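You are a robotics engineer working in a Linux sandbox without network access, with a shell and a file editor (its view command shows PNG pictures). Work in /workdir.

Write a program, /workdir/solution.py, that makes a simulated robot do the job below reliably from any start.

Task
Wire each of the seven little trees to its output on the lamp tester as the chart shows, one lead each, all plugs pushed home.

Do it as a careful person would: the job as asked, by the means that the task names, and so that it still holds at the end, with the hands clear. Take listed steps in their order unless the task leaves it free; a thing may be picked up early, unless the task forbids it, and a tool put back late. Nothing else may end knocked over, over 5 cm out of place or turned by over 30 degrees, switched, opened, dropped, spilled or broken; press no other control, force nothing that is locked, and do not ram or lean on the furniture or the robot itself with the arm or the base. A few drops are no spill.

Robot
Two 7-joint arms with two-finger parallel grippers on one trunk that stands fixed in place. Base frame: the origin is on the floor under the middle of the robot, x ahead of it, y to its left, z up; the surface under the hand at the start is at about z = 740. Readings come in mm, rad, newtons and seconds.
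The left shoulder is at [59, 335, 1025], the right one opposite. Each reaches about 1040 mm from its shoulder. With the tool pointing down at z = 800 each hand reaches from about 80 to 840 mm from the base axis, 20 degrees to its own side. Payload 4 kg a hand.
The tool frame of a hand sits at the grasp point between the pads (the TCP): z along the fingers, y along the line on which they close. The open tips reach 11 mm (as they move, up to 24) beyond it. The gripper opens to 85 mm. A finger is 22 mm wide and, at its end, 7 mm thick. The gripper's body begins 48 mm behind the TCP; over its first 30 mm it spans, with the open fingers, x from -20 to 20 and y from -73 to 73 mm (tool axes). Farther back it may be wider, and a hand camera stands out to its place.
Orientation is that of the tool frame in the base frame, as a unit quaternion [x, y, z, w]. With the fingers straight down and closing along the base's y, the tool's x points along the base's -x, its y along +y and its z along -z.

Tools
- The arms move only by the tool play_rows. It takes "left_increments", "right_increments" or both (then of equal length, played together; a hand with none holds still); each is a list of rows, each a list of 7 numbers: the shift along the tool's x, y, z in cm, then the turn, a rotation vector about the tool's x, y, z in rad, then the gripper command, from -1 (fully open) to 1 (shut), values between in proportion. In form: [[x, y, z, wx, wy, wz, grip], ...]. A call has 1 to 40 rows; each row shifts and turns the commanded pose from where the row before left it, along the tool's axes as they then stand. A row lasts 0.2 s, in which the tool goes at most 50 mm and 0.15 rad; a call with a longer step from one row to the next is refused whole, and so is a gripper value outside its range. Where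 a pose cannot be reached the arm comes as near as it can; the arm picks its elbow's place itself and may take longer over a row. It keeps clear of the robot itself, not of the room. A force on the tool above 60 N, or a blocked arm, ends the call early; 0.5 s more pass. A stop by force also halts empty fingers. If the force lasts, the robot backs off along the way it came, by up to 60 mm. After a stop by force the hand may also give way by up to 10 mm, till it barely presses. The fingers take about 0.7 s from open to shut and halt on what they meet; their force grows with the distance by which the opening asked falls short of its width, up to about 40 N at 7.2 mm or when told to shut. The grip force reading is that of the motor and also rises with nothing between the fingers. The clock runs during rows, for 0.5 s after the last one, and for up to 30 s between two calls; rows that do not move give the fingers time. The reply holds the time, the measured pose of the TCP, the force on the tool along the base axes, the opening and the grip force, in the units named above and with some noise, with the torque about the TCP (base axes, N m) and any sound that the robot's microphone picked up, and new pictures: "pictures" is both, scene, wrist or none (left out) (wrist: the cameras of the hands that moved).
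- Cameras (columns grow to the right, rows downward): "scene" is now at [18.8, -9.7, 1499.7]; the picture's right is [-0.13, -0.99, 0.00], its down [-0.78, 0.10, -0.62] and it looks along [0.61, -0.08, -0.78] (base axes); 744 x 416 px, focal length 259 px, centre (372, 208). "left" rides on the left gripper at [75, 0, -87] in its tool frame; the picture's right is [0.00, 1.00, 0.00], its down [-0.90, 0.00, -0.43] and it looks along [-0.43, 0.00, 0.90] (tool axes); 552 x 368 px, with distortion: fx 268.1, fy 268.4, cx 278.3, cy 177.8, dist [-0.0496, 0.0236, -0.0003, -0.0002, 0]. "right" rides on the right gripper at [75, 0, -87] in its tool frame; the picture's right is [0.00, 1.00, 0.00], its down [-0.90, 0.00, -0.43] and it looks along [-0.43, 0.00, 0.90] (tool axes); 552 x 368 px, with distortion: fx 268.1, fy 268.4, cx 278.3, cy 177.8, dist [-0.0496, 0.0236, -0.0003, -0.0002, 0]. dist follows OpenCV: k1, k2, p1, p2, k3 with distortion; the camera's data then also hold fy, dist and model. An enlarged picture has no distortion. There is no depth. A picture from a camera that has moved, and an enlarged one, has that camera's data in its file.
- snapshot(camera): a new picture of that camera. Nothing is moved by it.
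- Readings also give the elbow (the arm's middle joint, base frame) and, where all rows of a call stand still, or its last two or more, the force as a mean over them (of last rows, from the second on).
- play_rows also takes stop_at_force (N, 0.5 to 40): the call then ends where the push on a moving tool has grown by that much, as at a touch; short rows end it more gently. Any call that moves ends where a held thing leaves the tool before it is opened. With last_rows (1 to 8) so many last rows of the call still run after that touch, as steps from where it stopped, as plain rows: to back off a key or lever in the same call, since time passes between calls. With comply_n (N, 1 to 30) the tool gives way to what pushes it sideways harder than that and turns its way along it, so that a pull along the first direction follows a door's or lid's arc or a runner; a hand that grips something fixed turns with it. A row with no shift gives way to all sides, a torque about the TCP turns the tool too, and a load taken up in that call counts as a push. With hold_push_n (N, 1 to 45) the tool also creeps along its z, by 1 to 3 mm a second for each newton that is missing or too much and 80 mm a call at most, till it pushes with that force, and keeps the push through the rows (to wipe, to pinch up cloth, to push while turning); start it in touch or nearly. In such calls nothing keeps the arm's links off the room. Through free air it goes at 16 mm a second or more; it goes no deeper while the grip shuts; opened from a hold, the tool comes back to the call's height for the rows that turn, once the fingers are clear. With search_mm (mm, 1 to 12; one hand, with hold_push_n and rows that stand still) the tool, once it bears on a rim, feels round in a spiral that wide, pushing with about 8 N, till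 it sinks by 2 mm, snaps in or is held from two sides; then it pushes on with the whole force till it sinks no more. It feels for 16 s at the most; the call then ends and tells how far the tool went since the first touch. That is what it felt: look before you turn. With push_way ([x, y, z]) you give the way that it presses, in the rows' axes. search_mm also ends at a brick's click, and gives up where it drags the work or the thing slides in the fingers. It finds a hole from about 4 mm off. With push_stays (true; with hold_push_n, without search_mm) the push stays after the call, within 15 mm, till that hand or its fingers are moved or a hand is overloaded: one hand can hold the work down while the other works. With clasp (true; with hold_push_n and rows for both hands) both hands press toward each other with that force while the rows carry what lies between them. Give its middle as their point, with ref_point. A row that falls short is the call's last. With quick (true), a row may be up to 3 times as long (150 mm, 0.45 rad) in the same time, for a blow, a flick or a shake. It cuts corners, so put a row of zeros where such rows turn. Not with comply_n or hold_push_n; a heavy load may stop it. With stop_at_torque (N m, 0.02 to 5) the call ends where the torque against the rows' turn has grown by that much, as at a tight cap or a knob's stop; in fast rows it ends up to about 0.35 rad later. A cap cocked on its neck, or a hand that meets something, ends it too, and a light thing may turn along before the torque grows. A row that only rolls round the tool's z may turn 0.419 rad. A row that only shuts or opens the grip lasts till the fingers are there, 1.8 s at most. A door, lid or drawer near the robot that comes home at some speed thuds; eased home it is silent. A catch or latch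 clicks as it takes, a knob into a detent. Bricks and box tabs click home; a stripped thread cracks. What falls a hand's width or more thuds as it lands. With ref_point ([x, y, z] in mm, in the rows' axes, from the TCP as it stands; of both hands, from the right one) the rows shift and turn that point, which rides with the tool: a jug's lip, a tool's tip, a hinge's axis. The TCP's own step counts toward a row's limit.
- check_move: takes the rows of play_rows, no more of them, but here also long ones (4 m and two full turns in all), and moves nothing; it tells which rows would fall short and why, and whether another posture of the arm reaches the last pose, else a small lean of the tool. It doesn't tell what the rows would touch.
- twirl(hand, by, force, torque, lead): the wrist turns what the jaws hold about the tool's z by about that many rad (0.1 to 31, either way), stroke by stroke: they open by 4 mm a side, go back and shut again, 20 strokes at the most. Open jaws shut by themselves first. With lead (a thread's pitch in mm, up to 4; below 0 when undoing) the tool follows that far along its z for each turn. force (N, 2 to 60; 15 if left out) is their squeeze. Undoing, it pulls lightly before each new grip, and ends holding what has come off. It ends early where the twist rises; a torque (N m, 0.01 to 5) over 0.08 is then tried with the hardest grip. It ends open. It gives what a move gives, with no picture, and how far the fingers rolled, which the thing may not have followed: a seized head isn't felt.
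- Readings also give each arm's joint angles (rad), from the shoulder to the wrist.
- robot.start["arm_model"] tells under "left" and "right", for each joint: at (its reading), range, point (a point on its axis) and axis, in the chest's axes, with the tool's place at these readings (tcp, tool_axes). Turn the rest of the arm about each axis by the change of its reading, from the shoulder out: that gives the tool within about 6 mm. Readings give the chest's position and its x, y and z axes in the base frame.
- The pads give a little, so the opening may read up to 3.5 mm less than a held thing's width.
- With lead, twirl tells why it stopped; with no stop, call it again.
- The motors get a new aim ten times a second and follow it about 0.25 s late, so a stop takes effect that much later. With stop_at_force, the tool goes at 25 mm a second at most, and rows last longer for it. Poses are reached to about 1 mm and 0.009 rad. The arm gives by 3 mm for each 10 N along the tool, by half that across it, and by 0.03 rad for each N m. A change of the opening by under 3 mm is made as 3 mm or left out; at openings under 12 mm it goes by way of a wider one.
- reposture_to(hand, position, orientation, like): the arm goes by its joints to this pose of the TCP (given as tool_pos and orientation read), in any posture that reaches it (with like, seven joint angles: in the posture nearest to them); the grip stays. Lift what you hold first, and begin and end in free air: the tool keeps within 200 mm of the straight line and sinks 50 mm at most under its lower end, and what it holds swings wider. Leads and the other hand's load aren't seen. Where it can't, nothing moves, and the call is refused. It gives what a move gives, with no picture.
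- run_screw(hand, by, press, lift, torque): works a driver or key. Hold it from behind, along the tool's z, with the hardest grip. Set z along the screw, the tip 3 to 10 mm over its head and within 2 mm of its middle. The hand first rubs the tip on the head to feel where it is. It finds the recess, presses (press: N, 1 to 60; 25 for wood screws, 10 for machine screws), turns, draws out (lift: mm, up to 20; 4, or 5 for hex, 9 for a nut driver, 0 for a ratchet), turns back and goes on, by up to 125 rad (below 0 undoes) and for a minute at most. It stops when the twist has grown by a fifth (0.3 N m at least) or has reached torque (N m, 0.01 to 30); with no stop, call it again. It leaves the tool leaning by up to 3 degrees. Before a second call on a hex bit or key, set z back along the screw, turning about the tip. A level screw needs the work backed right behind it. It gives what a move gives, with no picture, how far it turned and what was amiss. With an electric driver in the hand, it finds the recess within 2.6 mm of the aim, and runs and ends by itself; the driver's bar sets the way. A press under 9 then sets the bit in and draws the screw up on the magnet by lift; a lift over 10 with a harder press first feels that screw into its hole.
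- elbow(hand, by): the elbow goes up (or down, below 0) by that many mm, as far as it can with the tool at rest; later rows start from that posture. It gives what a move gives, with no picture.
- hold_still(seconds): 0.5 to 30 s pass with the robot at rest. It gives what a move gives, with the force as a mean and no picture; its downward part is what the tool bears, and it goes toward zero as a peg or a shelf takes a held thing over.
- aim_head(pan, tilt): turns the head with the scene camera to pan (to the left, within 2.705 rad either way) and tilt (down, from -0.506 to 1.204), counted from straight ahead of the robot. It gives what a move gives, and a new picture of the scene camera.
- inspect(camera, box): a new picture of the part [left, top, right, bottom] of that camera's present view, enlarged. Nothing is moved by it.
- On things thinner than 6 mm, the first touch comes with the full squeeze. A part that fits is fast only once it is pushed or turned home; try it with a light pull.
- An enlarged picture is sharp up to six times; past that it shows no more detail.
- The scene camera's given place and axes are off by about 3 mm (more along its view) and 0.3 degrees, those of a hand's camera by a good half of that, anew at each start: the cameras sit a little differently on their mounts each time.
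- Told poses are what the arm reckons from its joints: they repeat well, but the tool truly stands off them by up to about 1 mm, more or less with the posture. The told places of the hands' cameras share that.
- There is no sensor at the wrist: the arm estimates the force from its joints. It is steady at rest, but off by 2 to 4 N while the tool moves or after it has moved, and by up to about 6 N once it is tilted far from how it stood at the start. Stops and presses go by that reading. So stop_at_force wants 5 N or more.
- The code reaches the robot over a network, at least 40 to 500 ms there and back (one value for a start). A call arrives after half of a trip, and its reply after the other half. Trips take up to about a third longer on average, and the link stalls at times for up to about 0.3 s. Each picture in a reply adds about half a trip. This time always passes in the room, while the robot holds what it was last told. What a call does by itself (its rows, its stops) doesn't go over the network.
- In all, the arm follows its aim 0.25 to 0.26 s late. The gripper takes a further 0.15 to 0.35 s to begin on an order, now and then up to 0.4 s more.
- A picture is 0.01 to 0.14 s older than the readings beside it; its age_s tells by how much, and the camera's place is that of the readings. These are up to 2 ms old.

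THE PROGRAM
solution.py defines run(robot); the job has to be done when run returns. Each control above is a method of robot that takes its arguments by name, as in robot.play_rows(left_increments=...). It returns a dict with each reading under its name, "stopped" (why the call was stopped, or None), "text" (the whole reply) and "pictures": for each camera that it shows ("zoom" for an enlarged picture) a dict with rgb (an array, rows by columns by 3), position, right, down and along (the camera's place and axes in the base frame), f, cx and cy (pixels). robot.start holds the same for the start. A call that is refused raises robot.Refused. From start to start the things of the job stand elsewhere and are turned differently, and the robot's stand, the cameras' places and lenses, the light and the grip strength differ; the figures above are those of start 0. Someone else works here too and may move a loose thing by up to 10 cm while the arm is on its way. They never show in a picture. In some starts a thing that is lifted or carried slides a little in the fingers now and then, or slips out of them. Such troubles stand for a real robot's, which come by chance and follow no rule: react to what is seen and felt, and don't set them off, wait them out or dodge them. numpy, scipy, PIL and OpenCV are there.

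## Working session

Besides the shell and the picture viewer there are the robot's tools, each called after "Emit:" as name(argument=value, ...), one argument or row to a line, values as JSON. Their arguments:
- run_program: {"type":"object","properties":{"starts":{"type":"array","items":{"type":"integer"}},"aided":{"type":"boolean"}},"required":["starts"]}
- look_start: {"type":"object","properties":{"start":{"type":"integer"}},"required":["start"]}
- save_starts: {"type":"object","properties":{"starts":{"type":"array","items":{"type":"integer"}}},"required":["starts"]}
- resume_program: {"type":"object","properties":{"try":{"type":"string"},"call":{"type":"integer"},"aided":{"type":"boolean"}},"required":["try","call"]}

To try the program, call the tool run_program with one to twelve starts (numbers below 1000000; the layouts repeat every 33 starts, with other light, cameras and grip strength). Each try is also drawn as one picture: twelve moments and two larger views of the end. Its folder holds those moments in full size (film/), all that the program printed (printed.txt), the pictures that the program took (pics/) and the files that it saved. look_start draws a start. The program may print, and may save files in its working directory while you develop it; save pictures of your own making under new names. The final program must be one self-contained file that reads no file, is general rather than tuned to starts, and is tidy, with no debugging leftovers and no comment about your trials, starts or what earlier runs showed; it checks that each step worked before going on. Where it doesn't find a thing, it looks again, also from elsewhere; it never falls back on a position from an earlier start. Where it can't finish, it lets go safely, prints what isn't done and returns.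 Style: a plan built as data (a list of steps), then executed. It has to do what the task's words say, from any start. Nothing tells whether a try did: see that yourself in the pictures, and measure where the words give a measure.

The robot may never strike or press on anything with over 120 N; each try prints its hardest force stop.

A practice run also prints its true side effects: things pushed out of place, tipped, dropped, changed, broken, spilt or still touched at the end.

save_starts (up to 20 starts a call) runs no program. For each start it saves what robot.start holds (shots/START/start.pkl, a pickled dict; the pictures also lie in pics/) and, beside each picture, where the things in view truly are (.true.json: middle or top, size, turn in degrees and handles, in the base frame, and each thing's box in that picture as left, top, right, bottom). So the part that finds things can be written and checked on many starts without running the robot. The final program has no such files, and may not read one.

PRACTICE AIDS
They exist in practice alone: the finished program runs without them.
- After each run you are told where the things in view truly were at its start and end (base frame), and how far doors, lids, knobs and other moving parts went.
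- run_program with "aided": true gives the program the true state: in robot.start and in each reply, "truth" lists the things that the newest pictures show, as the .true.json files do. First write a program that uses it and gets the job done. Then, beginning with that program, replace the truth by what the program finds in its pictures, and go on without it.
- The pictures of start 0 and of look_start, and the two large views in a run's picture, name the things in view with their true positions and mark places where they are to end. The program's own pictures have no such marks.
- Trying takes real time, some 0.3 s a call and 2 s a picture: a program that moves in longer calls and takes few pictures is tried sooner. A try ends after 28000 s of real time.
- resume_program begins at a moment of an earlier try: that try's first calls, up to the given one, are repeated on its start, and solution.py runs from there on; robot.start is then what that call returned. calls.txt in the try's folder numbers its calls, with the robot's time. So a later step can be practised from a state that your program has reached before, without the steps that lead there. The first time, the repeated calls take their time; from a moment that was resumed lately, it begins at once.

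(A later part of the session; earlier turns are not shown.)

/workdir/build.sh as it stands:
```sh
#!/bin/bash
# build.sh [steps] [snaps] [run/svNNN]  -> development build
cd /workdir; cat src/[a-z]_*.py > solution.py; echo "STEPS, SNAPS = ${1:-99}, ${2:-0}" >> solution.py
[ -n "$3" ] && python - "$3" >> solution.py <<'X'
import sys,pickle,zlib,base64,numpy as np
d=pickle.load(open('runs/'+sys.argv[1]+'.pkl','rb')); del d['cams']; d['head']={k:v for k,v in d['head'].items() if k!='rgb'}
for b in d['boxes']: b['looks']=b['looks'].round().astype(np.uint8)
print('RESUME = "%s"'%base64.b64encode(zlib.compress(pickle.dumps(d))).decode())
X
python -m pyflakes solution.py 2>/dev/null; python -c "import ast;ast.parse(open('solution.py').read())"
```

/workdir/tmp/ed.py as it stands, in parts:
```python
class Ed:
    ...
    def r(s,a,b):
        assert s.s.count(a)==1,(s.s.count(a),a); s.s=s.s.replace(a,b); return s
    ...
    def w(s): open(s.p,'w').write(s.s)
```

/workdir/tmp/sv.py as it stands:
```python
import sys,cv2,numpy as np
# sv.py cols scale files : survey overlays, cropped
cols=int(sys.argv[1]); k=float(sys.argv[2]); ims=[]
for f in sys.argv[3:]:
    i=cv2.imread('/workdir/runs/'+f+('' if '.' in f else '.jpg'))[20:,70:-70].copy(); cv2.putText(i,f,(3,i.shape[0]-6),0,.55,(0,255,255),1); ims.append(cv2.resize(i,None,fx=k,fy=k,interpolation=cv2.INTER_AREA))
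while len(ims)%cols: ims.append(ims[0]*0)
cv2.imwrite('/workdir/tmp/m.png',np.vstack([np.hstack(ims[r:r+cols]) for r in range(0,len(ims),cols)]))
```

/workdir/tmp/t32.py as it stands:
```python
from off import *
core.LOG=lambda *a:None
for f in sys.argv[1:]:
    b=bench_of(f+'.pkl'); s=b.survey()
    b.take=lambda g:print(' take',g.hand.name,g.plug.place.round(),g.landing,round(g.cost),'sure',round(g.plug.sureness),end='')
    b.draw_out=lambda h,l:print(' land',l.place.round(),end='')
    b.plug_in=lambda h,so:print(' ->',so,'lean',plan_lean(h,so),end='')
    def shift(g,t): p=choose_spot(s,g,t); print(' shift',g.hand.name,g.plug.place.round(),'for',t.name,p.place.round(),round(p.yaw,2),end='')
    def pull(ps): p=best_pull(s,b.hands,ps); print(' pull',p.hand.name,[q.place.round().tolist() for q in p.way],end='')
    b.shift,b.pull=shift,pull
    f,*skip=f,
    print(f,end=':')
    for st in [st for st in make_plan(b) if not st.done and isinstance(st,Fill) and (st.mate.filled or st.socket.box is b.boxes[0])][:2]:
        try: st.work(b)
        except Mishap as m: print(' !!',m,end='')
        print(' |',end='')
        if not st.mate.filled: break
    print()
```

```bash
cd /workdir/tmp; cat off.py; python sv.py 1 1 040_start27/sv249 040_start27/sv241; cat ../runs/040_start27/printed.txt; grep -n inspect ../runs/040_start27/calls.txt | sed -n 20,34p
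```

```text
import sys,pickle,glob,json,time,os
def load_src():
    src=''.join(open(f).read() for f in sorted(glob.glob('/workdir/src/[a-y]_*.py')))
    open('/workdir/tmp/core.py','w').write(src)
load_src()
sys.path.insert(0,'/workdir/tmp')
from core import *
import core
def pic(path):
    c=json.load(open(path[:-4]+'.json')); c['rgb']=cv2.imread(path)[:,:,::-1].copy(); return c
def save(im,name='m'): cv2.imwrite(f'/workdir/tmp/{name}.png',np.clip(im,0,255).astype(np.uint8)[:,:,::-1] if im.ndim==3 else np.clip(im,0,255).astype(np.uint8))
np.set_printoptions(precision=2,suppress=True,linewidth=170)
core.LOG=print; core.SNAP=lambda *a:None
class _R:
    start=pickle.load(open('/workdir/shots/0/start.pkl','rb'))
def bench_of(path):
    d=pickle.load(open(path if path[0]=='/' else '/workdir/runs/'+path,'rb')); b=Bench(_R); b.middle=d['middle']; b.head=d['head']
    b.boxes=new_boxes()
    for bx,v in zip(b.boxes,d['boxes']): vars(bx).update(v)
    b.connections=sorted((tuple(Socket(b.boxes[i],k) for i,k in sorted(w)) for w in d["wired"]),key=b.turn_of)
    for h,(bias,cs) in zip(b.hands,d['hands']): h.park=lambda:None; h.camera_shift=cs
    b.cams=d['cams']; b.table_pictures=lambda:d['cams']
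    return b
push a plug home into socket 2 of the tester: the fingers did not close on the plug alone
push a plug home into socket 2 of the tester: the fingers did not close on the plug alone
push a plug home into socket 5 of the tester: the fingers could not slide to the plug
push a plug home into socket 5 of the tester: the fingers could not slide to the plug
push a plug home into socket 2 of the short trough: the cord is caught or has slipped
push a plug home into socket 1 of the long trough: the fingers did not close on one cord
push a plug home into socket 2 of the short trough: the pin did not find socket 2 of the short trough
push a plug home into socket 1 of the long trough: the cord is caught or has slipped
push a plug home into socket 1 of the long trough: the fingers did not close on one cord
push a plug home into socket 2 of the short trough: the cord is caught or has slipped
push a plug home into socket 2 of the short trough: the fingers did not close on the plug alone
Not done: push a plug home into socket 1 of the long trough
Not done: push a plug home into socket 2 of the short trough
116:116 285.0 s inspect
117:117 285.1 s inspect
137:137 325.4 s inspect
138:138 325.5 s inspect
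149:149 349.7 s inspect
150:150 349.8 s inspect
161:161 374.2 s inspect
162:162 374.3 s inspect
203:203 493.2 s inspect
204:204 493.3 s inspect
210:210 508.9 s inspect
211:211 509.0 s inspect
221:221 527.8 s inspect
222:222 528.0 s inspect
232:232 547.0 s inspect
```

View /workdir/tmp/m.png

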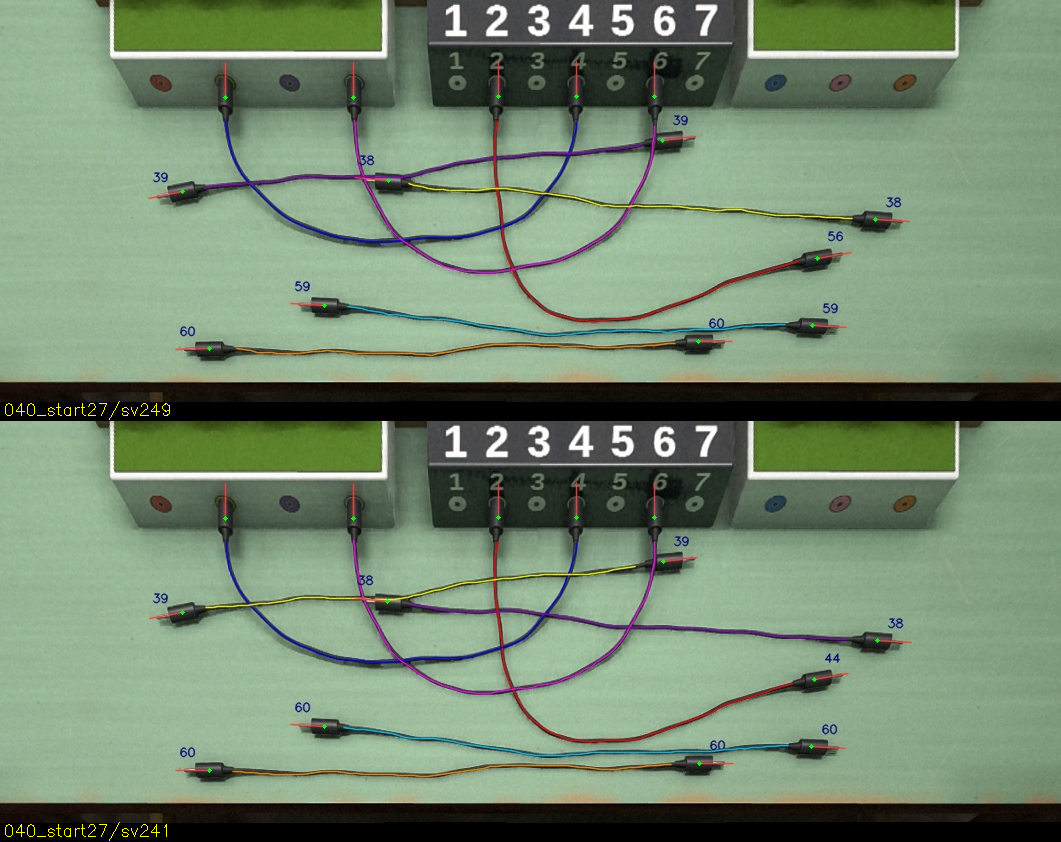

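```bash
cd /workdir/tmp; python - <<'X'
from ed import Ed
Ed('e_choices.py').r("""        costs += 0.5 * slack + 1000 * (slack < 0)
""","""        costs += 0.5 * slack + 1000 * (slack < 0) + 300 * (0.6 - taker.side * np.sin(yaws)).clip(0)
""").w()
X
python t32.py 040_start27/sv249 040_start27/sv241 040_start27/sv196 040_start27/sv182 040_start27/sv169 2>&1 | cut -c1-250; ls ../runs/040_start20/*.pkl | xargs -n1 basename | tr '\n' ' '
```

```text
040_start27/sv249: shift right [ 500. -327.  747.] for left [475. 240. 765.] 2.17 | take left [567. 308. 747.] -10.0 0 sure 27 land [505. 375. 765.] -> socket 1 of the tester lean -0.0 |
040_start27/sv241: shift right [ 500. -324.  747.] for left [475. 240. 765.] 2.17 | take left [567. 308. 747.] -10.0 0 sure 27 land [505. 375. 765.] -> socket 1 of the tester lean -0.0 |
040_start27/sv196: take left [566. 305. 747.] -10.0 0 sure 20 land [515. 345. 765.] -> socket 2 of the tester lean -0.0 |
040_start27/sv182: take left [568. 304. 747.] 41 204 sure 37 land [485. 330. 765.] -> socket 2 of the tester lean -0.0 |
040_start27/sv169: take left [569. 307. 747.] -36 95 sure 47 land [475. 330. 765.] -> socket 2 of the tester lean -0.0 |
sv008.pkl sv018.pkl sv029.pkl sv038.pkl sv048.pkl sv057.pkl sv090.pkl sv103.pkl sv116.pkl sv123.pkl sv129.pkl sv160.pkl sv185.pkl sv213.pkl sv236.pkl sv265.pkl sv287.pkl sv314.pkl sv336.pkl sv363.pkl sv375.pkl sv386.pkl sv398.pkl sv420.pkl sv445.pkl sv456.pkl sv468.pkl sv482.pkl sv497.pkl sv508.pkl sv521.pkl sv532.pkl sv544.pkl sv554.pkl sv564.pkl sv578.pkl sv586.pkl sv593.pkl sv607.pkl sv618.pkl sv631.pkl sv654.pkl sv667.pkl sv673.pkl sv685.pkl sv696.pkl 
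```

```bash
cd /workdir; ./build.sh; python tmp/mock.py 0 2>&1 | tail -5; ./build.sh 99 0 040_start27/sv249; sed -n 200,213p runs/040_start27/calls.txt
```

```text
Not done: push a plug home into socket 5 of the tester
Not done: push a plug home into socket 3 of the short trough
Not done: push a plug home into socket 7 of the tester
Not done: push a plug home into socket 2 of the short trough
sim s 6279.6
200 487.8 s play_rows
201 489.7 s play_rows
202 493.1 s play_rows
203 493.2 s inspect
204 493.3 s inspect
205 499.5 s play_rows
206 502.2 s play_rows
207 503.4 s play_rows
208 505.4 s play_rows
209 508.7 s play_rows
210 508.9 s inspect
211 509.0 s inspect
212 513.0 s play_rows
213 514.7 s play_rows
```

Emit:
resume_program(
  try="040_start27",
  call=211,
)

```text
start 27: the program ran to its end; ended at 1071 s after 236 calls; force stops 0; side effects: none; picture: runs/041_start27/film.png
truly, at the start (base frame, mm): test lead middle [407.0, 33.0, 743.0]; lead plug middle [404.0, 277.0, 747.0], turned -180.0 degrees; lead plug middle [411.0, -211.0, 747.0], turned 1.0 degrees; test lead middle [437.0, -81.0, 742.0]; lead plug middle [448.0, 163.0, 747.0], turned 177.0 degrees; lead plug middle [428.0, -324.0, 747.0], turned -2.0 degrees; test lead middle [481.0, 34.0, 743.0]; lead plug middle [482.0, 278.0, 747.0], turned 0.0 degrees; lead plug middle [478.0, -210.0, 747.0], turned 179.0 degrees; test lead middle [519.0, -68.0, 743.0]; lead plug middle [510.0, 176.0, 747.0], turned 3.0 degrees; lead plug middle [526.0, -312.0, 747.0], turned -179.0 degrees; test lead middle [530.0, 36.0, 742.0]; lead plug middle [523.0, 280.0, 747.0], turned -179.0 degrees; lead plug middle [531.0, -208.0, 747.0], turned -4.0 degrees; test lead middle [551.0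, -143.0, 743.0]
truly, at the end (base frame, mm): test lead middle [527.0, -257.0, 752.0]; lead plug middle [637.0, -400.0, 770.0], turned 88.0 degrees; lead plug middle [637.0, -123.0, 770.0], turned 91.0 degrees; test lead middle [511.0, -273.0, 752.0]; lead plug middle [637.0, -338.0, 770.0], turned 88.0 degrees; lead plug middle [637.0, -199.0, 770.0], turned 91.0 degrees; test lead middle [546.0, 79.0, 752.0]; lead plug middle [637.0, -85.0, 770.0], turned -89.0 degrees; test lead middle [531.0, -19.0, 749.0]; lead plug middle [637.0, -161.0, 770.0], turned -89.0 degrees; test lead middle [539.0, 149.0, 756.0]; lead plug middle [637.0, 314.0, 770.0], turned 90.0 degrees; lead plug middle [637.0, -9.0, 770.0], turned 91.0 degrees; test lead middle [520.0, -158.0, 751.0]; lead plug middle [637.0, -276.0, 770.0], turned 88.0 degrees; lead plug middle [637.0, -47.0, 770.0], turned -91.0 degrees
#236 All seven trees are wired.
```

```bash
cd /workdir; grep -vE "survey|rings|touch|hover" runs/041_start27/log.txt | cut -c1-170 | head -50; cd tmp; ls ../runs/041_start27/*.jpg | xargs -n1 basename | tr '\n' ' '; python sv.py 2 0.62 $(ls ../runs/041_start27/*.jpg | sed 's#../runs/##; s#.jpg##')
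```

```text
#0 0s plan [6, 4, 2, 1, 3, 5, 7]
#2 0s second socket 1 of the long trough [ 500.25 -327.3   747.  ] -1.4 43.62 None
#2 0s shift [ 500.25 -327.3   747.  ] right [475.16 240.   765.  ] 2.17
#16 538s second socket 1 of the long trough [478.25 254.55 747.  ] 2.05 21.74 ('left', -10.0, 0, 0)
#26 564s push True [ 5.57 -0.25] 0.9 lean -0.0 cam 2.0
#31 574s press True [-42.33  -3.71] [-23.9, 2.6, 8.1] 9.0
#37 582s shift [567.15 305.8  747.  ] left [525.16 360.   765.  ] 1.83
#53 609s first socket 1 of the tester left [529.05 373.9  747.  ] 1.83 -10.0 0 0.0 to [505.16 375.   765.  ] 1.79
#66 662s push True [ 6.56 -0.61] 1.8 lean -0.0 cam 1.62
#71 672s press True [-42.69  -2.95] [-26.0, 12.1, 6.5] 9.4
#77 680s second socket 3 of the long trough [520.4 392.4 747. ] 1.34 45.73 ('left', -10.0, 0, 0)
#87 703s push True [ 6.03 -0.69] 0.6 lean -0.0 cam 1.62
#92 713s press True [-42.15  -4.01] [-25.4, 4.8, 8.4] 9.0
#98 722s first socket 3 of the tester right [ 539.55 -386.75  747.  ] -1.64 -10.0 0 0.0 to [ 505.16 -390.    765.  ] -1.79
#111 775s push True [5.27 0.47] 0.4 lean 0.0 cam 0.62
#116 785s press True [-43.39   0.05] [-25.3, -7.7, 5.8] 9.0
#122 792s second socket 1 of the short trough [ 512.75 -372.8   747.  ] -1.31 43.35 ('right', -10.0, 0, 0)
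#132 815s push True [3.2  0.55] -0.5 lean 0.0 cam 0.5
#137 825s press True [-43.3    1.09] [-25.3, -2.7, 8.5] 9.0
#143 833s first socket 5 of the tester right [ 417.6 -209.3  747. ] -1.61 41 0 120.0 to [ 485.16 -450.    765.  ] -1.85
#159 898s push True [5.79 0.6 ] 0.6 lean 0.0 cam 0.5
#164 908s press True [-43.69  -0.45] [-24.5, -6.2, 5.5] 9.4
#170 916s second socket 3 of the short trough [ 489.45 -431.5   747.  ] -1.34 45.12 ('right', -10.0, 0, 0)
#180 938s push True [3.13 0.49] 0.3 lean 0.0 cam 0.5
#185 948s press True [-43.11   0.89] [-25.0, -1.0, 5.5] 9.0
#191 956s first socket 7 of the tester right [ 433.  -321.7  747. ] -1.57 -10.0 0 0.0 to [ 485.16 -510.    765.  ] -1.87
#204 1013s push True [4.87 0.53] -0.2 lean 0.0 cam 0.25
#209 1023s press True [-43.49  -0.55] [-26.4, -7.0, 5.8] 9.0
#215 1031s second socket 2 of the short trough [ 489.75 -505.25  747.  ] -1.24 30.84 ('right', -10.0, 0, 0)
#225 1053s push True [ 2.15 -0.08] 0.6 lean 0.0 cam 0.62
#230 1063s press True [-43.21   1.59] [-25.6, -2.4, 6.3] 9.0
#236 1071s !! All seven trees are wired.
sv002.jpg sv016.jpg sv037.jpg sv053.jpg sv077.jpg sv098.jpg sv122.jpg sv143.jpg sv170.jpg sv191.jpg sv215.jpg sv236.jpg 
```

View /workdir/tmp/m.png

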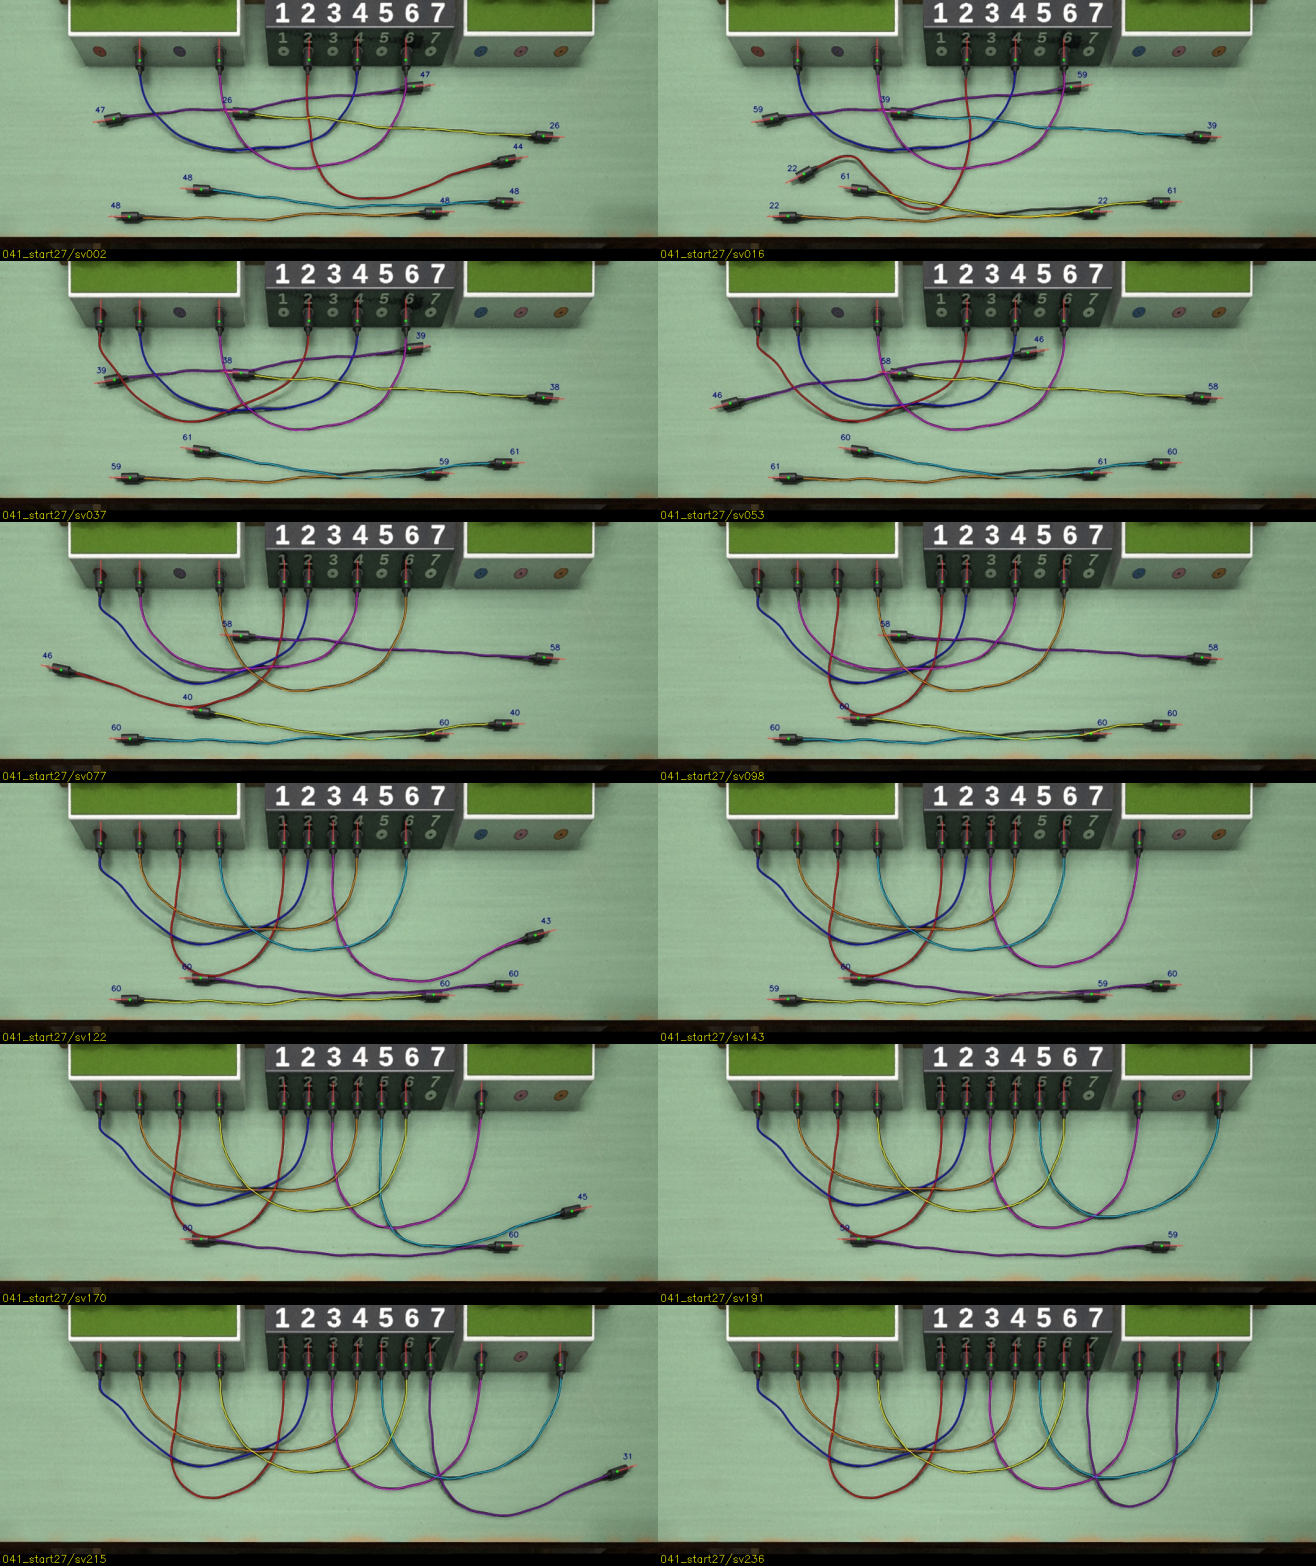

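```bash
cd /workdir; ./build.sh; mkdir -p tmp/src_v9; cp src/* tmp/src_v9/; ls runs | sed 's/.*start//' | sort -n | uniq | tr '\n' ' '
```

```text
0 1 2 3 4 5 6 7 8 9 10 11 12 13 18 20 21 22 23 24 25 26 27 28 29 30 31 68 69 70 72 74 78 79 80 81 82 83 85 99 132 133 136 137 138 139 141 142 143 144 150 151 165 167 170 171 172 173 178 179 180 182 183 184 198 199 200 201 202 203 204 205 206 211 212 213 217 237 332 413 675 1026 3304 9912 33014 99016 660019 
```

Emit:
run_program(
  starts=[53,54,55,56,57,58,59,60,61,62,63,64],
)

```text
start 53: the program ran to its end; ended at 985 s after 386 calls; force stops 0; side effects: none; picture: runs/042_start53/film.png
truly, at the start (base frame, mm): test lead middle [641.0, 216.0, 743.0]; lead plug middle [643.0, 459.0, 747.0], turned 1.0 degrees; lead plug middle [598.0, -22.0, 747.0], turned 163.0 degrees; test lead middle [658.0, 7.0, 742.0]; lead plug middle [669.0, 251.0, 747.0], turned 177.0 degrees; lead plug middle [648.0, -236.0, 747.0], turned -2.0 degrees; test lead middle [582.0, 92.0, 743.0]; lead plug middle [573.0, 336.0, 747.0], turned 3.0 degrees; lead plug middle [590.0, -151.0, 747.0], turned -179.0 degrees; test lead middle [604.0, -120.0, 743.0]; lead plug middle [612.0, 124.0, 747.0], turned -2.0 degrees; lead plug middle [593.0, -364.0, 747.0], turned 177.0 degrees; test lead middle [563.0, 20.0, 742.0]; lead plug middle [556.0, 264.0, 747.0], turned -179.0 degrees; lead plug middle [571.0, -224.0, 747.0], turned 2.0 degrees; test lead middle [668.0, -141.0, 743.0]
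truly, at the end (base frame, mm): test lead middle [612.0, 159.0, 752.0]; lead plug middle [737.0, 92.0, 770.0], turned -90.0 degrees; lead plug middle [737.0, 236.0, 770.0], turned -91.0 degrees; test lead middle [634.0, 205.0, 752.0]; lead plug middle [737.0, 54.0, 770.0], turned -88.0 degrees; lead plug middle [737.0, 360.0, 770.0], turned -95.0 degrees; test lead middle [640.0, 134.0, 752.0]; lead plug middle [737.0, -22.0, 770.0], turned -90.0 degrees; lead plug middle [737.0, 298.0, 770.0], turned -90.0 degrees; test lead middle [631.0, -201.0, 754.0]; lead plug middle [737.0, -353.0, 770.0], turned -88.0 degrees; lead plug middle [737.0, -60.0, 770.0], turned -91.0 degrees; test lead middle [621.0, -108.0, 751.0]; lead plug middle [737.0, -229.0, 770.0], turned -86.0 degrees; lead plug middle [737.0, 16.0, 770.0], turned -90.0 degrees; test lead middle [612.0, -216.0, 753.0]
#386 All seven trees are wired.

start 54: the program ran to its end; ended at 941 s after 362 calls; force stops 0; side effects: none; picture: runs/042_start54/film.png
truly, at the start (base frame, mm): test lead middle [428.0, -14.0, 743.0]; lead plug middle [415.0, 230.0, 747.0], turned -177.0 degrees; lead plug middle [442.0, -257.0, 747.0], turned 4.0 degrees; test lead middle [366.0, -47.0, 742.0]; lead plug middle [352.0, 197.0, 747.0], turned -177.0 degrees; lead plug middle [381.0, -290.0, 747.0], turned 4.0 degrees; test lead middle [546.0, -20.0, 743.0]; lead plug middle [529.0, 222.0, 747.0], turned 7.0 degrees; lead plug middle [557.0, -264.0, 747.0], turned -176.0 degrees; test lead middle [469.0, -164.0, 743.0]; lead plug middle [453.0, 80.0, 747.0], turned 4.0 degrees; lead plug middle [483.0, -407.0, 747.0], turned -177.0 degrees; test lead middle [496.0, 160.0, 742.0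]; lead plug middle [492.0, 404.0, 747.0], turned -179.0 degrees; lead plug middle [502.0, -84.0, 747.0], turned 2.0 degrees; test lead middle [532.0, -102.0, 743.0]
truly, at the end (base frame, mm): test lead middle [481.0, 26.0, 752.0]; lead plug middle [587.0, -113.0, 770.0], turned 89.0 degrees; lead plug middle [587.0, 174.0, 770.0], turned 92.0 degrees; test lead middle [461.0, -233.0, 752.0]; lead plug middle [587.0, -298.0, 770.0], turned 89.0 degrees; lead plug middle [587.0, -151.0, 770.0], turned 91.0 degrees; test lead middle [464.0, 149.0, 751.0]; lead plug middle [587.0, 77.0, 770.0], turned -89.0 degrees; lead plug middle [587.0, 236.0, 770.0], turned -92.0 degrees; test lead middle [470.0, -120.0, 751.0]; lead plug middle [587.0, -236.0, 770.0], turned 90.0 degrees; lead plug middle [587.0, 1.0, 770.0], turned 90.0 degrees; test lead middle [488.0, 196.0, 752.0]; lead plug middle [587.0, 39.0, 770.0], turned 88.0 degrees; lead plug middle [587.0, 360.0, 770.0], turned 92.0 degrees; test lead middle [479.0, -214.0, 751.0]
#362 All seven trees are wired.

start 55: the program ran to its end; ended at 928 s after 355 calls; force stops 0; side effects: none; picture: runs/042_start55/film.png
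truly, at the start (base frame, mm): test lead middle [433.0, 73.0, 743.0]; lead plug middle [431.0, 317.0, 747.0], turned 180.0 degrees; lead plug middle [435.0, -171.0, 747.0], turned 1.0 degrees; test lead middle [455.0, -98.0, 742.0]; lead plug middle [437.0, 145.0, 747.0], turned -176.0 degrees; lead plug middle [474.0, -341.0, 747.0], turned 5.0 degrees; test lead middle [490.0, 45.0, 743.0]; lead plug middle [506.0, 289.0, 747.0], turned -3.0 degrees; lead plug middle [472.0, -198.0, 747.0], turned 175.0 degrees; test lead middle [609.0, -39.0, 756.0]; lead plug middle [678.0, 180.0, 807.0], turned -23.0 degrees; lead plug middle [592.0, -277.0, 747.0], turned -179.0 degrees; test lead middle [556.0, 47.0, 742.0]; lead plug middle [565.0, 291.0, 747.0], turned 177.0 degrees; lead plug middle [548.0, -196.0, 747.0], turned -1.0 degrees; test lead middle [577.0, -104.0, 743.0]
truly, at the end (base frame, mm): test lead middle [513.0, 169.0, 752.0]; lead plug middle [637.0, 86.0, 770.0], turned 90.0 degrees; lead plug middle [637.0, 242.0, 770.0], turned 92.0 degrees; test lead middle [511.0, -223.0, 752.0]; lead plug middle [637.0, -298.0, 770.0], turned 88.0 degrees; lead plug middle [637.0, -142.0, 770.0], turned 92.0 degrees; test lead middle [541.0, 141.0, 753.0]; lead plug middle [637.0, -28.0, 770.0], turned -89.0 degrees; lead plug middle [637.0, 304.0, 770.0], turned -93.0 degrees; test lead middle [542.0, 33.0, 752.0]; lead plug middle [637.0, 180.0, 770.0], turned -47.0 degrees; lead plug middle [637.0, -104.0, 770.0], turned -91.0 degrees; test lead middle [521.0, -116.0, 751.0]; lead plug middle [637.0, -235.0, 770.0], turned 88.0 degrees; lead plug middle [637.0, 10.0, 770.0], turned -90.0 degrees; test lead middle [531.0, -211.0, 752.0]
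#355 All seven trees are wired.

start 56: the program ran to its end; ended at 955 s after 368 calls; force stops 0; side effects: none; picture: runs/042_start56/film.png
truly, at the start (base frame, mm): test lead middle [486.0, -59.0, 743.0]; lead plug middle [497.0, 185.0, 747.0], turned 177.0 degrees; lead plug middle [476.0, -302.0, 747.0], turned -2.0 degrees; test lead middle [457.0, -175.0, 742.0]; lead plug middle [449.0, 69.0, 747.0], turned -179.0 degrees; lead plug middle [465.0, -419.0, 747.0], turned 2.0 degrees; test lead middle [540.0, -25.0, 744.0]; lead plug middle [546.0, 219.0, 747.0], turned -2.0 degrees; lead plug middle [529.0, -268.0, 747.0], turned -172.0 degrees; test lead middle [536.0, -146.0, 743.0]; lead plug middle [512.0, 95.0, 747.0], turned 4.0 degrees; lead plug middle [571.0, -386.0, 747.0], turned -174.0 degrees; test lead middle [616.0, 35.0, 744.0]; lead plug middle [621.0, 278.0, 747.0], turned 178.0 degrees; lead plug middle [670.0, -196.0, 747.0], turned 30.0 degrees; test lead middle [621.0, -226.0, 743.0]
truly, at the end (base frame, mm): test lead middle [562.0, 70.0, 752.0]; lead plug middle [687.0, -9.0, 770.0], turned -87.0 degrees; lead plug middle [687.0, 142.0, 770.0], turned -93.0 degrees; test lead middle [562.0, -303.0, 752.0]; lead plug middle [687.0, -390.0, 770.0], turned 89.0 degrees; lead plug middle [687.0, -237.0, 770.0], turned 93.0 degrees; test lead middle [580.0, -61.0, 750.0]; lead plug middle [687.0, -199.0, 770.0], turned -90.0 degrees; test lead middle [571.0, -206.0, 751.0]; lead plug middle [687.0, -328.0, 770.0], turned 88.0 degrees; lead plug middle [687.0, -85.0, 770.0], turned 93.0 degrees; test lead middle [588.0, 100.0, 751.0]; lead plug middle [687.0, -47.0, 770.0], turned -89.0 degrees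; lead plug middle [687.0, 266.0, 770.0], turned -92.0 degrees; test lead middle [580.0, -308.0, 752.0]; lead plug middle [687.0, -452.0, 770.0], turned 87.0 degrees
#368 All seven trees are wired.

start 57: the program ran to its end; ended at 942 s after 379 calls; force stops 0; side effects: none; picture: runs/042_start57/film.png
truly, at the start (base frame, mm): test lead middle [480.0, -36.0, 743.0]; lead plug middle [504.0, 207.0, 747.0], turned 174.0 degrees; lead plug middle [458.0, -279.0, 747.0], turned -5.0 degrees; test lead middle [552.0, -262.0, 742.0]; lead plug middle [513.0, -21.0, 747.0], turned -171.0 degrees; lead plug middle [593.0, -503.0, 747.0], turned 10.0 degrees; test lead middle [598.0, -67.0, 743.0]; lead plug middle [609.0, 177.0, 747.0], turned -2.0 degrees; lead plug middle [584.0, -310.0, 747.0], turned 174.0 degrees; test lead middle [680.0, -109.0, 743.0]; lead plug middle [671.0, 133.0, 747.0], turned 11.0 degrees; lead plug middle [673.0, -352.0, 747.0], turned 179.0 degrees; test lead middle [592.0, 51.0, 743.0]; lead plug middle [606.0, 295.0, 747.0], turned 177.0 degrees; lead plug middle [553.0, -188.0, 747.0], turned -24.0 degrees; test lead middle [572.0, -148.0, 743.0]
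truly, at the end (base frame, mm): test lead middle [579.0, -18.0, 750.0]; lead plug middle [687.0, -153.0, 770.0], turned -89.0 degrees; lead plug middle [687.0, 125.0, 770.0], turned -94.0 degrees; test lead middle [561.0, -266.0, 752.0]; lead plug middle [687.0, -341.0, 770.0], turned 87.0 degrees; lead plug middle [687.0, -191.0, 770.0], turned 92.0 degrees; test lead middle [562.0, 111.0, 752.0]; lead plug middle [687.0, 37.0, 770.0], turned -89.0 degrees; lead plug middle [687.0, 187.0, 770.0], turned -93.0 degrees; test lead middle [580.0, -255.0, 752.0]; lead plug middle [687.0, -404.0, 770.0], turned 88.0 degrees; lead plug middle [687.0, -115.0, 770.0], turned 91.0 degrees; test lead middle [586.0, 147.0, 752.0]; lead plug middle [687.0, -1.0, 770.0], turned 82.0 degrees; lead plug middle [687.0, 310.0, 770.0], turned 93.0 degrees; test lead middle [573.0, -169.0, 751.0]
#379 All seven trees are wired.

start 58: the program ran to its end; ended at 950 s after 368 calls; force stops 0; side effects: none; picture: runs/042_start58/film.png
truly, at the start (base frame, mm): test lead middle [299.0, 96.0, 743.0]; lead plug middle [300.0, 340.0, 747.0], turned 179.0 degrees; lead plug middle [300.0, -148.0, 747.0], turned 1.0 degrees; test lead middle [366.0, -25.0, 743.0]; lead plug middle [364.0, 219.0, 747.0], turned -3.0 degrees; lead plug middle [368.0, -269.0, 747.0], turned 180.0 degrees; test lead middle [373.0, 121.0, 743.0]; lead plug middle [362.0, 364.0, 747.0], turned 3.0 degrees; lead plug middle [374.0, -124.0, 747.0], turned 179.0 degrees; test lead middle [417.0, -124.0, 743.0]; lead plug middle [416.0, 120.0, 747.0], turned 1.0 degrees; lead plug middle [416.0, -368.0, 747.0], turned 179.0 degrees; test lead middle [399.0, 52.0, 742.0]; lead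 plug middle [412.0, 296.0, 747.0], turned 176.0 degrees; lead plug middle [387.0, -192.0, 747.0], turned -3.0 degrees; test lead middle [520.0, -23.0, 743.0]
truly, at the end (base frame, mm): test lead middle [411.0, -219.0, 752.0]; lead plug middle [537.0, -292.0, 770.0], turned 90.0 degrees; lead plug middle [537.0, -142.0, 770.0], turned 91.0 degrees; test lead middle [438.0, 195.0, 751.0]; lead plug middle [537.0, 48.0, 770.0], turned -89.0 degrees; lead plug middle [537.0, 361.0, 770.0], turned -129.0 degrees; test lead middle [412.0, 164.0, 752.0]; lead plug middle [537.0, 86.0, 770.0], turned 90.0 degrees; lead plug middle [537.0, 237.0, 770.0], turned 93.0 degrees; test lead middle [430.0, -208.0, 751.0]; lead plug middle [537.0, -354.0, 770.0], turned 88.0 degrees; lead plug middle [537.0, -66.0, 770.0], turned 92.0 degrees; test lead middle [428.0, 30.0, 749.0]; lead plug middle [537.0, -104.0, 770.0], turned 88.0 degrees; lead plug middle [537.0, 175.0, 770.0], turned 92.0 degrees; test lead middle [425.0, -114.0, 752.0]
#228  3 tester: the plug has not snapped home
#368 All seven trees are wired.

start 59: the program ran to its end; ended at 953 s after 382 calls; force stops 0; side effects: none; picture: runs/042_start59/film.png
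truly, at the start (base frame, mm): test lead middle [364.0, 159.0, 743.0]; lead plug middle [408.0, 399.0, 747.0], turned 169.0 degrees; lead plug middle [321.0, -81.0, 747.0], turned -10.0 degrees; test lead middle [309.0, -33.0, 742.0]; lead plug middle [305.0, 211.0, 747.0], turned -179.0 degrees; lead plug middle [315.0, -277.0, 747.0], turned 2.0 degrees; test lead middle [447.0, 12.0, 743.0]; lead plug middle [489.0, 251.0, 747.0], turned 179.0 degrees; lead plug middle [420.0, -228.0, 747.0], turned 1.0 degrees; test lead middle [396.0, -140.0, 743.0]; lead plug middle [413.0, 103.0, 747.0], turned -4.0 degrees; lead plug middle [377.0, -384.0, 747.0], turned 175.0 degrees; test lead middle [447.0, 84.0, 742.0]; lead plug middle [453.0, 328.0, 747.0], turned 179.0 degrees; lead plug middle [445.0, -159.0, 747.0], turned -1.0 degrees; test lead middle [515.0, -202.0, 743.0]
truly, at the end (base frame, mm): test lead middle [440.0, 135.0, 750.0]; lead plug middle [537.0, -28.0, 770.0], turned 89.0 degrees; lead plug middle [537.0, 298.0, 770.0], turned 92.0 degrees; test lead middle [411.0, -222.0, 752.0]; lead plug middle [537.0, -292.0, 770.0], turned 88.0 degrees; lead plug middle [537.0, -142.0, 770.0], turned 91.0 degrees; test lead middle [413.0, 157.0, 751.0]; lead plug middle [537.0, 86.0, 770.0], turned 89.0 degrees; lead plug middle [537.0, 236.0, 770.0], turned 99.0 degrees; test lead middle [421.0, -109.0, 751.0]; lead plug middle [537.0, -230.0, 770.0], turned 88.0 degrees; lead plug middle [537.0, 10.0, 770.0], turned 91.0 degrees; test lead middle [429.0, -207.0, 751.0]; lead plug middle [537.0, -354.0, 770.0], turned 87.0 degrees; lead plug middle [537.0, -66.0, 770.0], turned 92.0 degrees; test lead middle [431.0, 29.0, 750.0]
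#48  6 tester: the fingers came down on something
#55  6 tester: the fingers came down on something
#382 All seven trees are wired.

start 60: the program ran to its end; ended at 976 s after 390 calls; force stops 0; side effects: none; picture: runs/042_start60/film.png
truly, at the start (base frame, mm): test lead middle [407.0, 33.0, 743.0]; lead plug middle [404.0, 277.0, 747.0], turned -180.0 degrees; lead plug middle [411.0, -211.0, 747.0], turned 1.0 degrees; test lead middle [437.0, -81.0, 742.0]; lead plug middle [448.0, 163.0, 747.0], turned 177.0 degrees; lead plug middle [428.0, -324.0, 747.0], turned -2.0 degrees; test lead middle [481.0, 34.0, 743.0]; lead plug middle [482.0, 278.0, 747.0], turned 0.0 degrees; lead plug middle [478.0, -210.0, 747.0], turned 179.0 degrees; test lead middle [519.0, -68.0, 743.0]; lead plug middle [510.0, 176.0, 747.0], turned 3.0 degrees; lead plug middle [526.0, -312.0, 747.0], turned -179.0 degrees; test lead middle [530.0, 36.0, 742.0]; lead plug middle [523.0, 280.0, 747.0], turned -179.0 degrees; lead plug middle [531.0, -208.0, 747.0], turned -4.0 degrees; test lead middle [551.0, -143.0, 743.0]
truly, at the end (base frame, mm): test lead middle [528.0, -257.0, 752.0]; lead plug middle [637.0, -400.0, 770.0], turned 89.0 degrees; lead plug middle [637.0, -117.0, 770.0], turned 91.0 degrees; test lead middle [511.0, -265.0, 752.0]; lead plug middle [637.0, -338.0, 770.0], turned 87.0 degrees; lead plug middle [637.0, -193.0, 770.0], turned 91.0 degrees; test lead middle [543.0, 79.0, 752.0]; lead plug middle [637.0, -79.0, 770.0], turned -81.0 degrees; lead plug middle [637.0, 252.0, 770.0], turned 104.0 degrees; test lead middle [530.0, -14.0, 749.0]; lead plug middle [637.0, -155.0, 770.0], turned -89.0 degrees; lead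 plug middle [637.0, 128.0, 770.0], turned -91.0 degrees; test lead middle [511.0, 110.0, 752.0]; lead plug middle [637.0, 35.0, 770.0], turned 89.0 degrees; lead plug middle [637.0, 190.0, 770.0], turned 92.0 degrees; test lead middle [520.0, -154.0, 753.0]
#390 All seven trees are wired.

start 61: the program ran to its end; ended at 957 s after 350 calls; force stops 0; side effects: none; picture: runs/042_start61/film.png
truly, at the start (base frame, mm): test lead middle [357.0, 164.0, 742.0]; lead plug middle [384.0, 406.0, 747.0], turned 173.0 degrees; lead plug middle [332.0, -79.0, 747.0], turned -4.0 degrees; test lead middle [341.0, -168.0, 743.0]; lead plug middle [314.0, 70.0, 747.0], turned -154.0 degrees; lead plug middle [338.0, -412.0, 747.0], turned -1.0 degrees; test lead middle [459.0, 12.0, 743.0]; lead plug middle [466.0, 256.0, 747.0], turned -1.0 degrees; lead plug middle [450.0, -232.0, 747.0], turned 177.0 degrees; test lead middle [382.0, -70.0, 743.0]; lead plug middle [346.0, 172.0, 747.0], turned 3.0 degrees; lead plug middle [413.0, -311.0, 747.0], turned -173.0 degrees; test lead middle [446.0, 104.0, 742.0]; lead plug middle [450.0, 348.0, 747.0], turned 179.0 degrees; lead plug middle [444.0, -140.0, 747.0], turned 0.0 degrees; test lead middle [479.0, -158.0, 744.0]
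truly, at the end (base frame, mm): test lead middle [415.0, 181.0, 752.0]; lead plug middle [537.0, 86.0, 770.0], turned 89.0 degrees; lead plug middle [537.0, 237.0, 770.0], turned 91.0 degrees; test lead middle [411.0, -222.0, 752.0]; lead plug middle [537.0, -292.0, 770.0], turned 86.0 degrees; lead plug middle [537.0, -142.0, 770.0], turned 93.0 degrees; test lead middle [428.0, 34.0, 750.0]; lead plug middle [537.0, -104.0, 770.0], turned -86.0 degrees; lead plug middle [537.0, 175.0, 770.0], turned -93.0 degrees; test lead middle [421.0, -103.0, 751.0]; lead plug middle [537.0, -230.0, 770.0], turned -87.0 degrees; lead plug middle [537.0, 10.0, 770.0], turned -91.0 degrees; test lead middle [442.0, 126.0, 752.0]; lead plug middle [537.0, -28.0, 770.0], turned 89.0 degrees; lead plug middle [537.0, 299.0, 770.0], turned 93.0 degrees; test lead middle [430.0, -205.0, 751.0]
#350 All seven trees are wired.

start 62: the program ran to its end; ended at 973 s after 364 calls; force stops 0; side effects: none; picture: runs/042_start62/film.png
truly, at the start (base frame, mm): test lead middle [402.0, 104.0, 743.0]; lead plug middle [403.0, 347.0, 747.0], turned 179.0 degrees; lead plug middle [403.0, -140.0, 747.0], turned 0.0 degrees; test lead middle [508.0, -77.0, 743.0]; lead plug middle [564.0, 161.0, 747.0], turned 172.0 degrees; lead plug middle [453.0, -314.0, 747.0], turned -13.0 degrees; test lead middle [434.0, 28.0, 743.0]; lead plug middle [459.0, 270.0, 747.0], turned -5.0 degrees; lead plug middle [408.0, -215.0, 747.0], turned 173.0 degrees; test lead middle [519.0, -233.0, 743.0]; lead plug middle [516.0, 11.0, 747.0], turned -7.0 degrees; lead plug middle [523.0, -477.0, 747.0], turned -180.0 degrees; test lead middle [547.0, 58.0, 742.0]; lead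 plug middle [555.0, 301.0, 747.0], turned 178.0 degrees; lead plug middle [543.0, -186.0, 747.0], turned -1.0 degrees; test lead middle [533.0, -130.0, 743.0]
truly, at the end (base frame, mm): test lead middle [512.0, 114.0, 752.0]; lead plug middle [637.0, 36.0, 770.0], turned -89.0 degrees; lead plug middle [637.0, 181.0, 770.0], turned 93.0 degrees; test lead middle [535.0, 144.0, 752.0]; lead plug middle [637.0, 305.0, 770.0], turned 92.0 degrees; test lead middle [528.0, -12.0, 752.0]; lead plug middle [637.0, -154.0, 770.0], turned -89.0 degrees; test lead middle [533.0, -257.0, 756.0]; lead plug middle [637.0, -408.0, 770.0], turned -91.0 degrees; lead plug middle [637.0, -116.0, 770.0], turned -86.0 degrees; test lead middle [511.0, -267.0, 752.0]; lead plug middle [637.0, -346.0, 770.0], turned -86.0 degrees; lead plug middle [637.0, -192.0, 770.0], turned 90.0 degrees; test lead middle [522.0, -159.0, 750.0]; lead plug middle [637.0, -284.0, 770.0], turned 87.0 degrees; lead plug middle [637.0, -40.0, 770.0], turned 94.0 degrees
#364 All seven trees are wired.

start 63: the program ran to its end; ended at 1019 s after 368 calls; force stops 0; side effects: none; picture: runs/042_start63/film.png
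truly, at the start (base frame, mm): test lead middle [468.0, 12.0, 744.0]; lead plug middle [431.0, 250.0, 747.0], turned 20.0 degrees; lead plug middle [471.0, -232.0, 747.0], turned -179.0 degrees; test lead middle [432.0, -155.0, 742.0]; lead plug middle [455.0, 88.0, 747.0], turned -178.0 degrees; lead plug middle [404.0, -397.0, 747.0], turned -5.0 degrees; test lead middle [441.0, 82.0, 743.0]; lead plug middle [473.0, 324.0, 747.0], turned -3.0 degrees; lead plug middle [377.0, -150.0, 747.0], turned 151.0 degrees; test lead middle [495.0, -118.0, 743.0]; lead plug middle [517.0, 125.0, 747.0], turned -5.0 degrees; lead plug middle [471.0, -361.0, 747.0], turned 174.0 degrees; test lead middle [540.0, 37.0, 742.0]; lead plug middle [538.0, 281.0, 747.0], turned 180.0 degrees; lead plug middle [543.0, -207.0, 747.0], turned 1.0 degrees; test lead middle [574.0, -45.0, 743.0]
truly, at the end (base frame, mm): test lead middle [512.0, 164.0, 752.0]; lead plug middle [637.0, 86.0, 770.0], turned -90.0 degrees; lead plug middle [637.0, 236.0, 770.0], turned -92.0 degrees; test lead middle [512.0, -232.0, 752.0]; lead plug middle [637.0, -307.0, 770.0], turned 88.0 degrees; lead plug middle [637.0, -142.0, 770.0], turned 95.0 degrees; test lead middle [529.0, 33.0, 750.0]; lead plug middle [637.0, -104.0, 770.0], turned -89.0 degrees; test lead middle [533.0, -214.0, 752.0]; lead plug middle [637.0, -369.0, 770.0], turned 88.0 degrees; lead plug middle [637.0, -66.0, 770.0], turned 91.0 degrees; test lead middle [541.0, 125.0, 752.0]; lead plug middle [637.0, -28.0, 770.0], turned 88.0 degrees; test lead middle [526.0, -106.0, 748.0]; lead plug middle [637.0, -245.0, 770.0], turned 90.0 degrees; lead plug middle [637.0, 10.0, 770.0], turned 94.0 degrees
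#368 All seven trees are wired.

start 64: the program ran to its end; ended at 900 s after 362 calls; force stops 0; side effects: none; picture: runs/042_start64/film.png
truly, at the start (base frame, mm): test lead middle [426.0, 143.0, 742.0]; lead plug middle [473.0, 382.0, 747.0], turned 170.0 degrees; lead plug middle [378.0, -95.0, 747.0], turned -9.0 degrees; test lead middle [401.0, -79.0, 743.0]; lead plug middle [375.0, 163.0, 747.0], turned 8.0 degrees; lead plug middle [402.0, -323.0, 747.0], turned 178.0 degrees; test lead middle [430.0, 81.0, 743.0]; lead plug middle [430.0, 324.0, 747.0], turned -2.0 degrees; lead plug middle [425.0, -163.0, 747.0], turned 179.0 degrees; test lead middle [471.0, -202.0, 743.0]; lead plug middle [468.0, 42.0, 747.0], turned 1.0 degrees; lead plug middle [472.0, -446.0, 747.0], turned 180.0 degrees; test lead middle [484.0, -5.0, 742.0]; lead plug middle [485.0, 239.0, 747.0], turned 179.0 degrees; lead plug middle [485.0, -249.0, 747.0], turned 1.0 degrees; test lead middle [563.0, -247.0, 743.0]
truly, at the end (base frame, mm): test lead middle [484.0, 158.0, 751.0]; lead plug middle [587.0, -2.0, 770.0], turned 89.0 degrees; lead plug middle [587.0, 306.0, 770.0], turned 91.0 degrees; test lead middle [478.0, -255.0, 751.0]; lead plug middle [587.0, -398.0, 770.0], turned 88.0 degrees; lead plug middle [587.0, -116.0, 770.0], turned 92.0 degrees; test lead middle [464.0, 97.0, 751.0]; lead plug middle [587.0, 36.0, 770.0], turned 90.0 degrees; lead plug middle [587.0, 182.0, 770.0], turned 91.0 degrees; test lead middle [471.0, -154.0, 751.0]; lead plug middle [587.0, -274.0, 770.0], turned -88.0 degrees; lead plug middle [587.0, -40.0, 770.0], turned -91.0 degrees; test lead middle [478.0, -26.0, 749.0]; lead plug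 middle [587.0, -154.0, 770.0], turned 88.0 degrees; lead plug middle [587.0, 120.0, 770.0], turned 93.0 degrees; test lead middle [462.0, -269.0, 752.0]
#362 All seven trees are wired.
```

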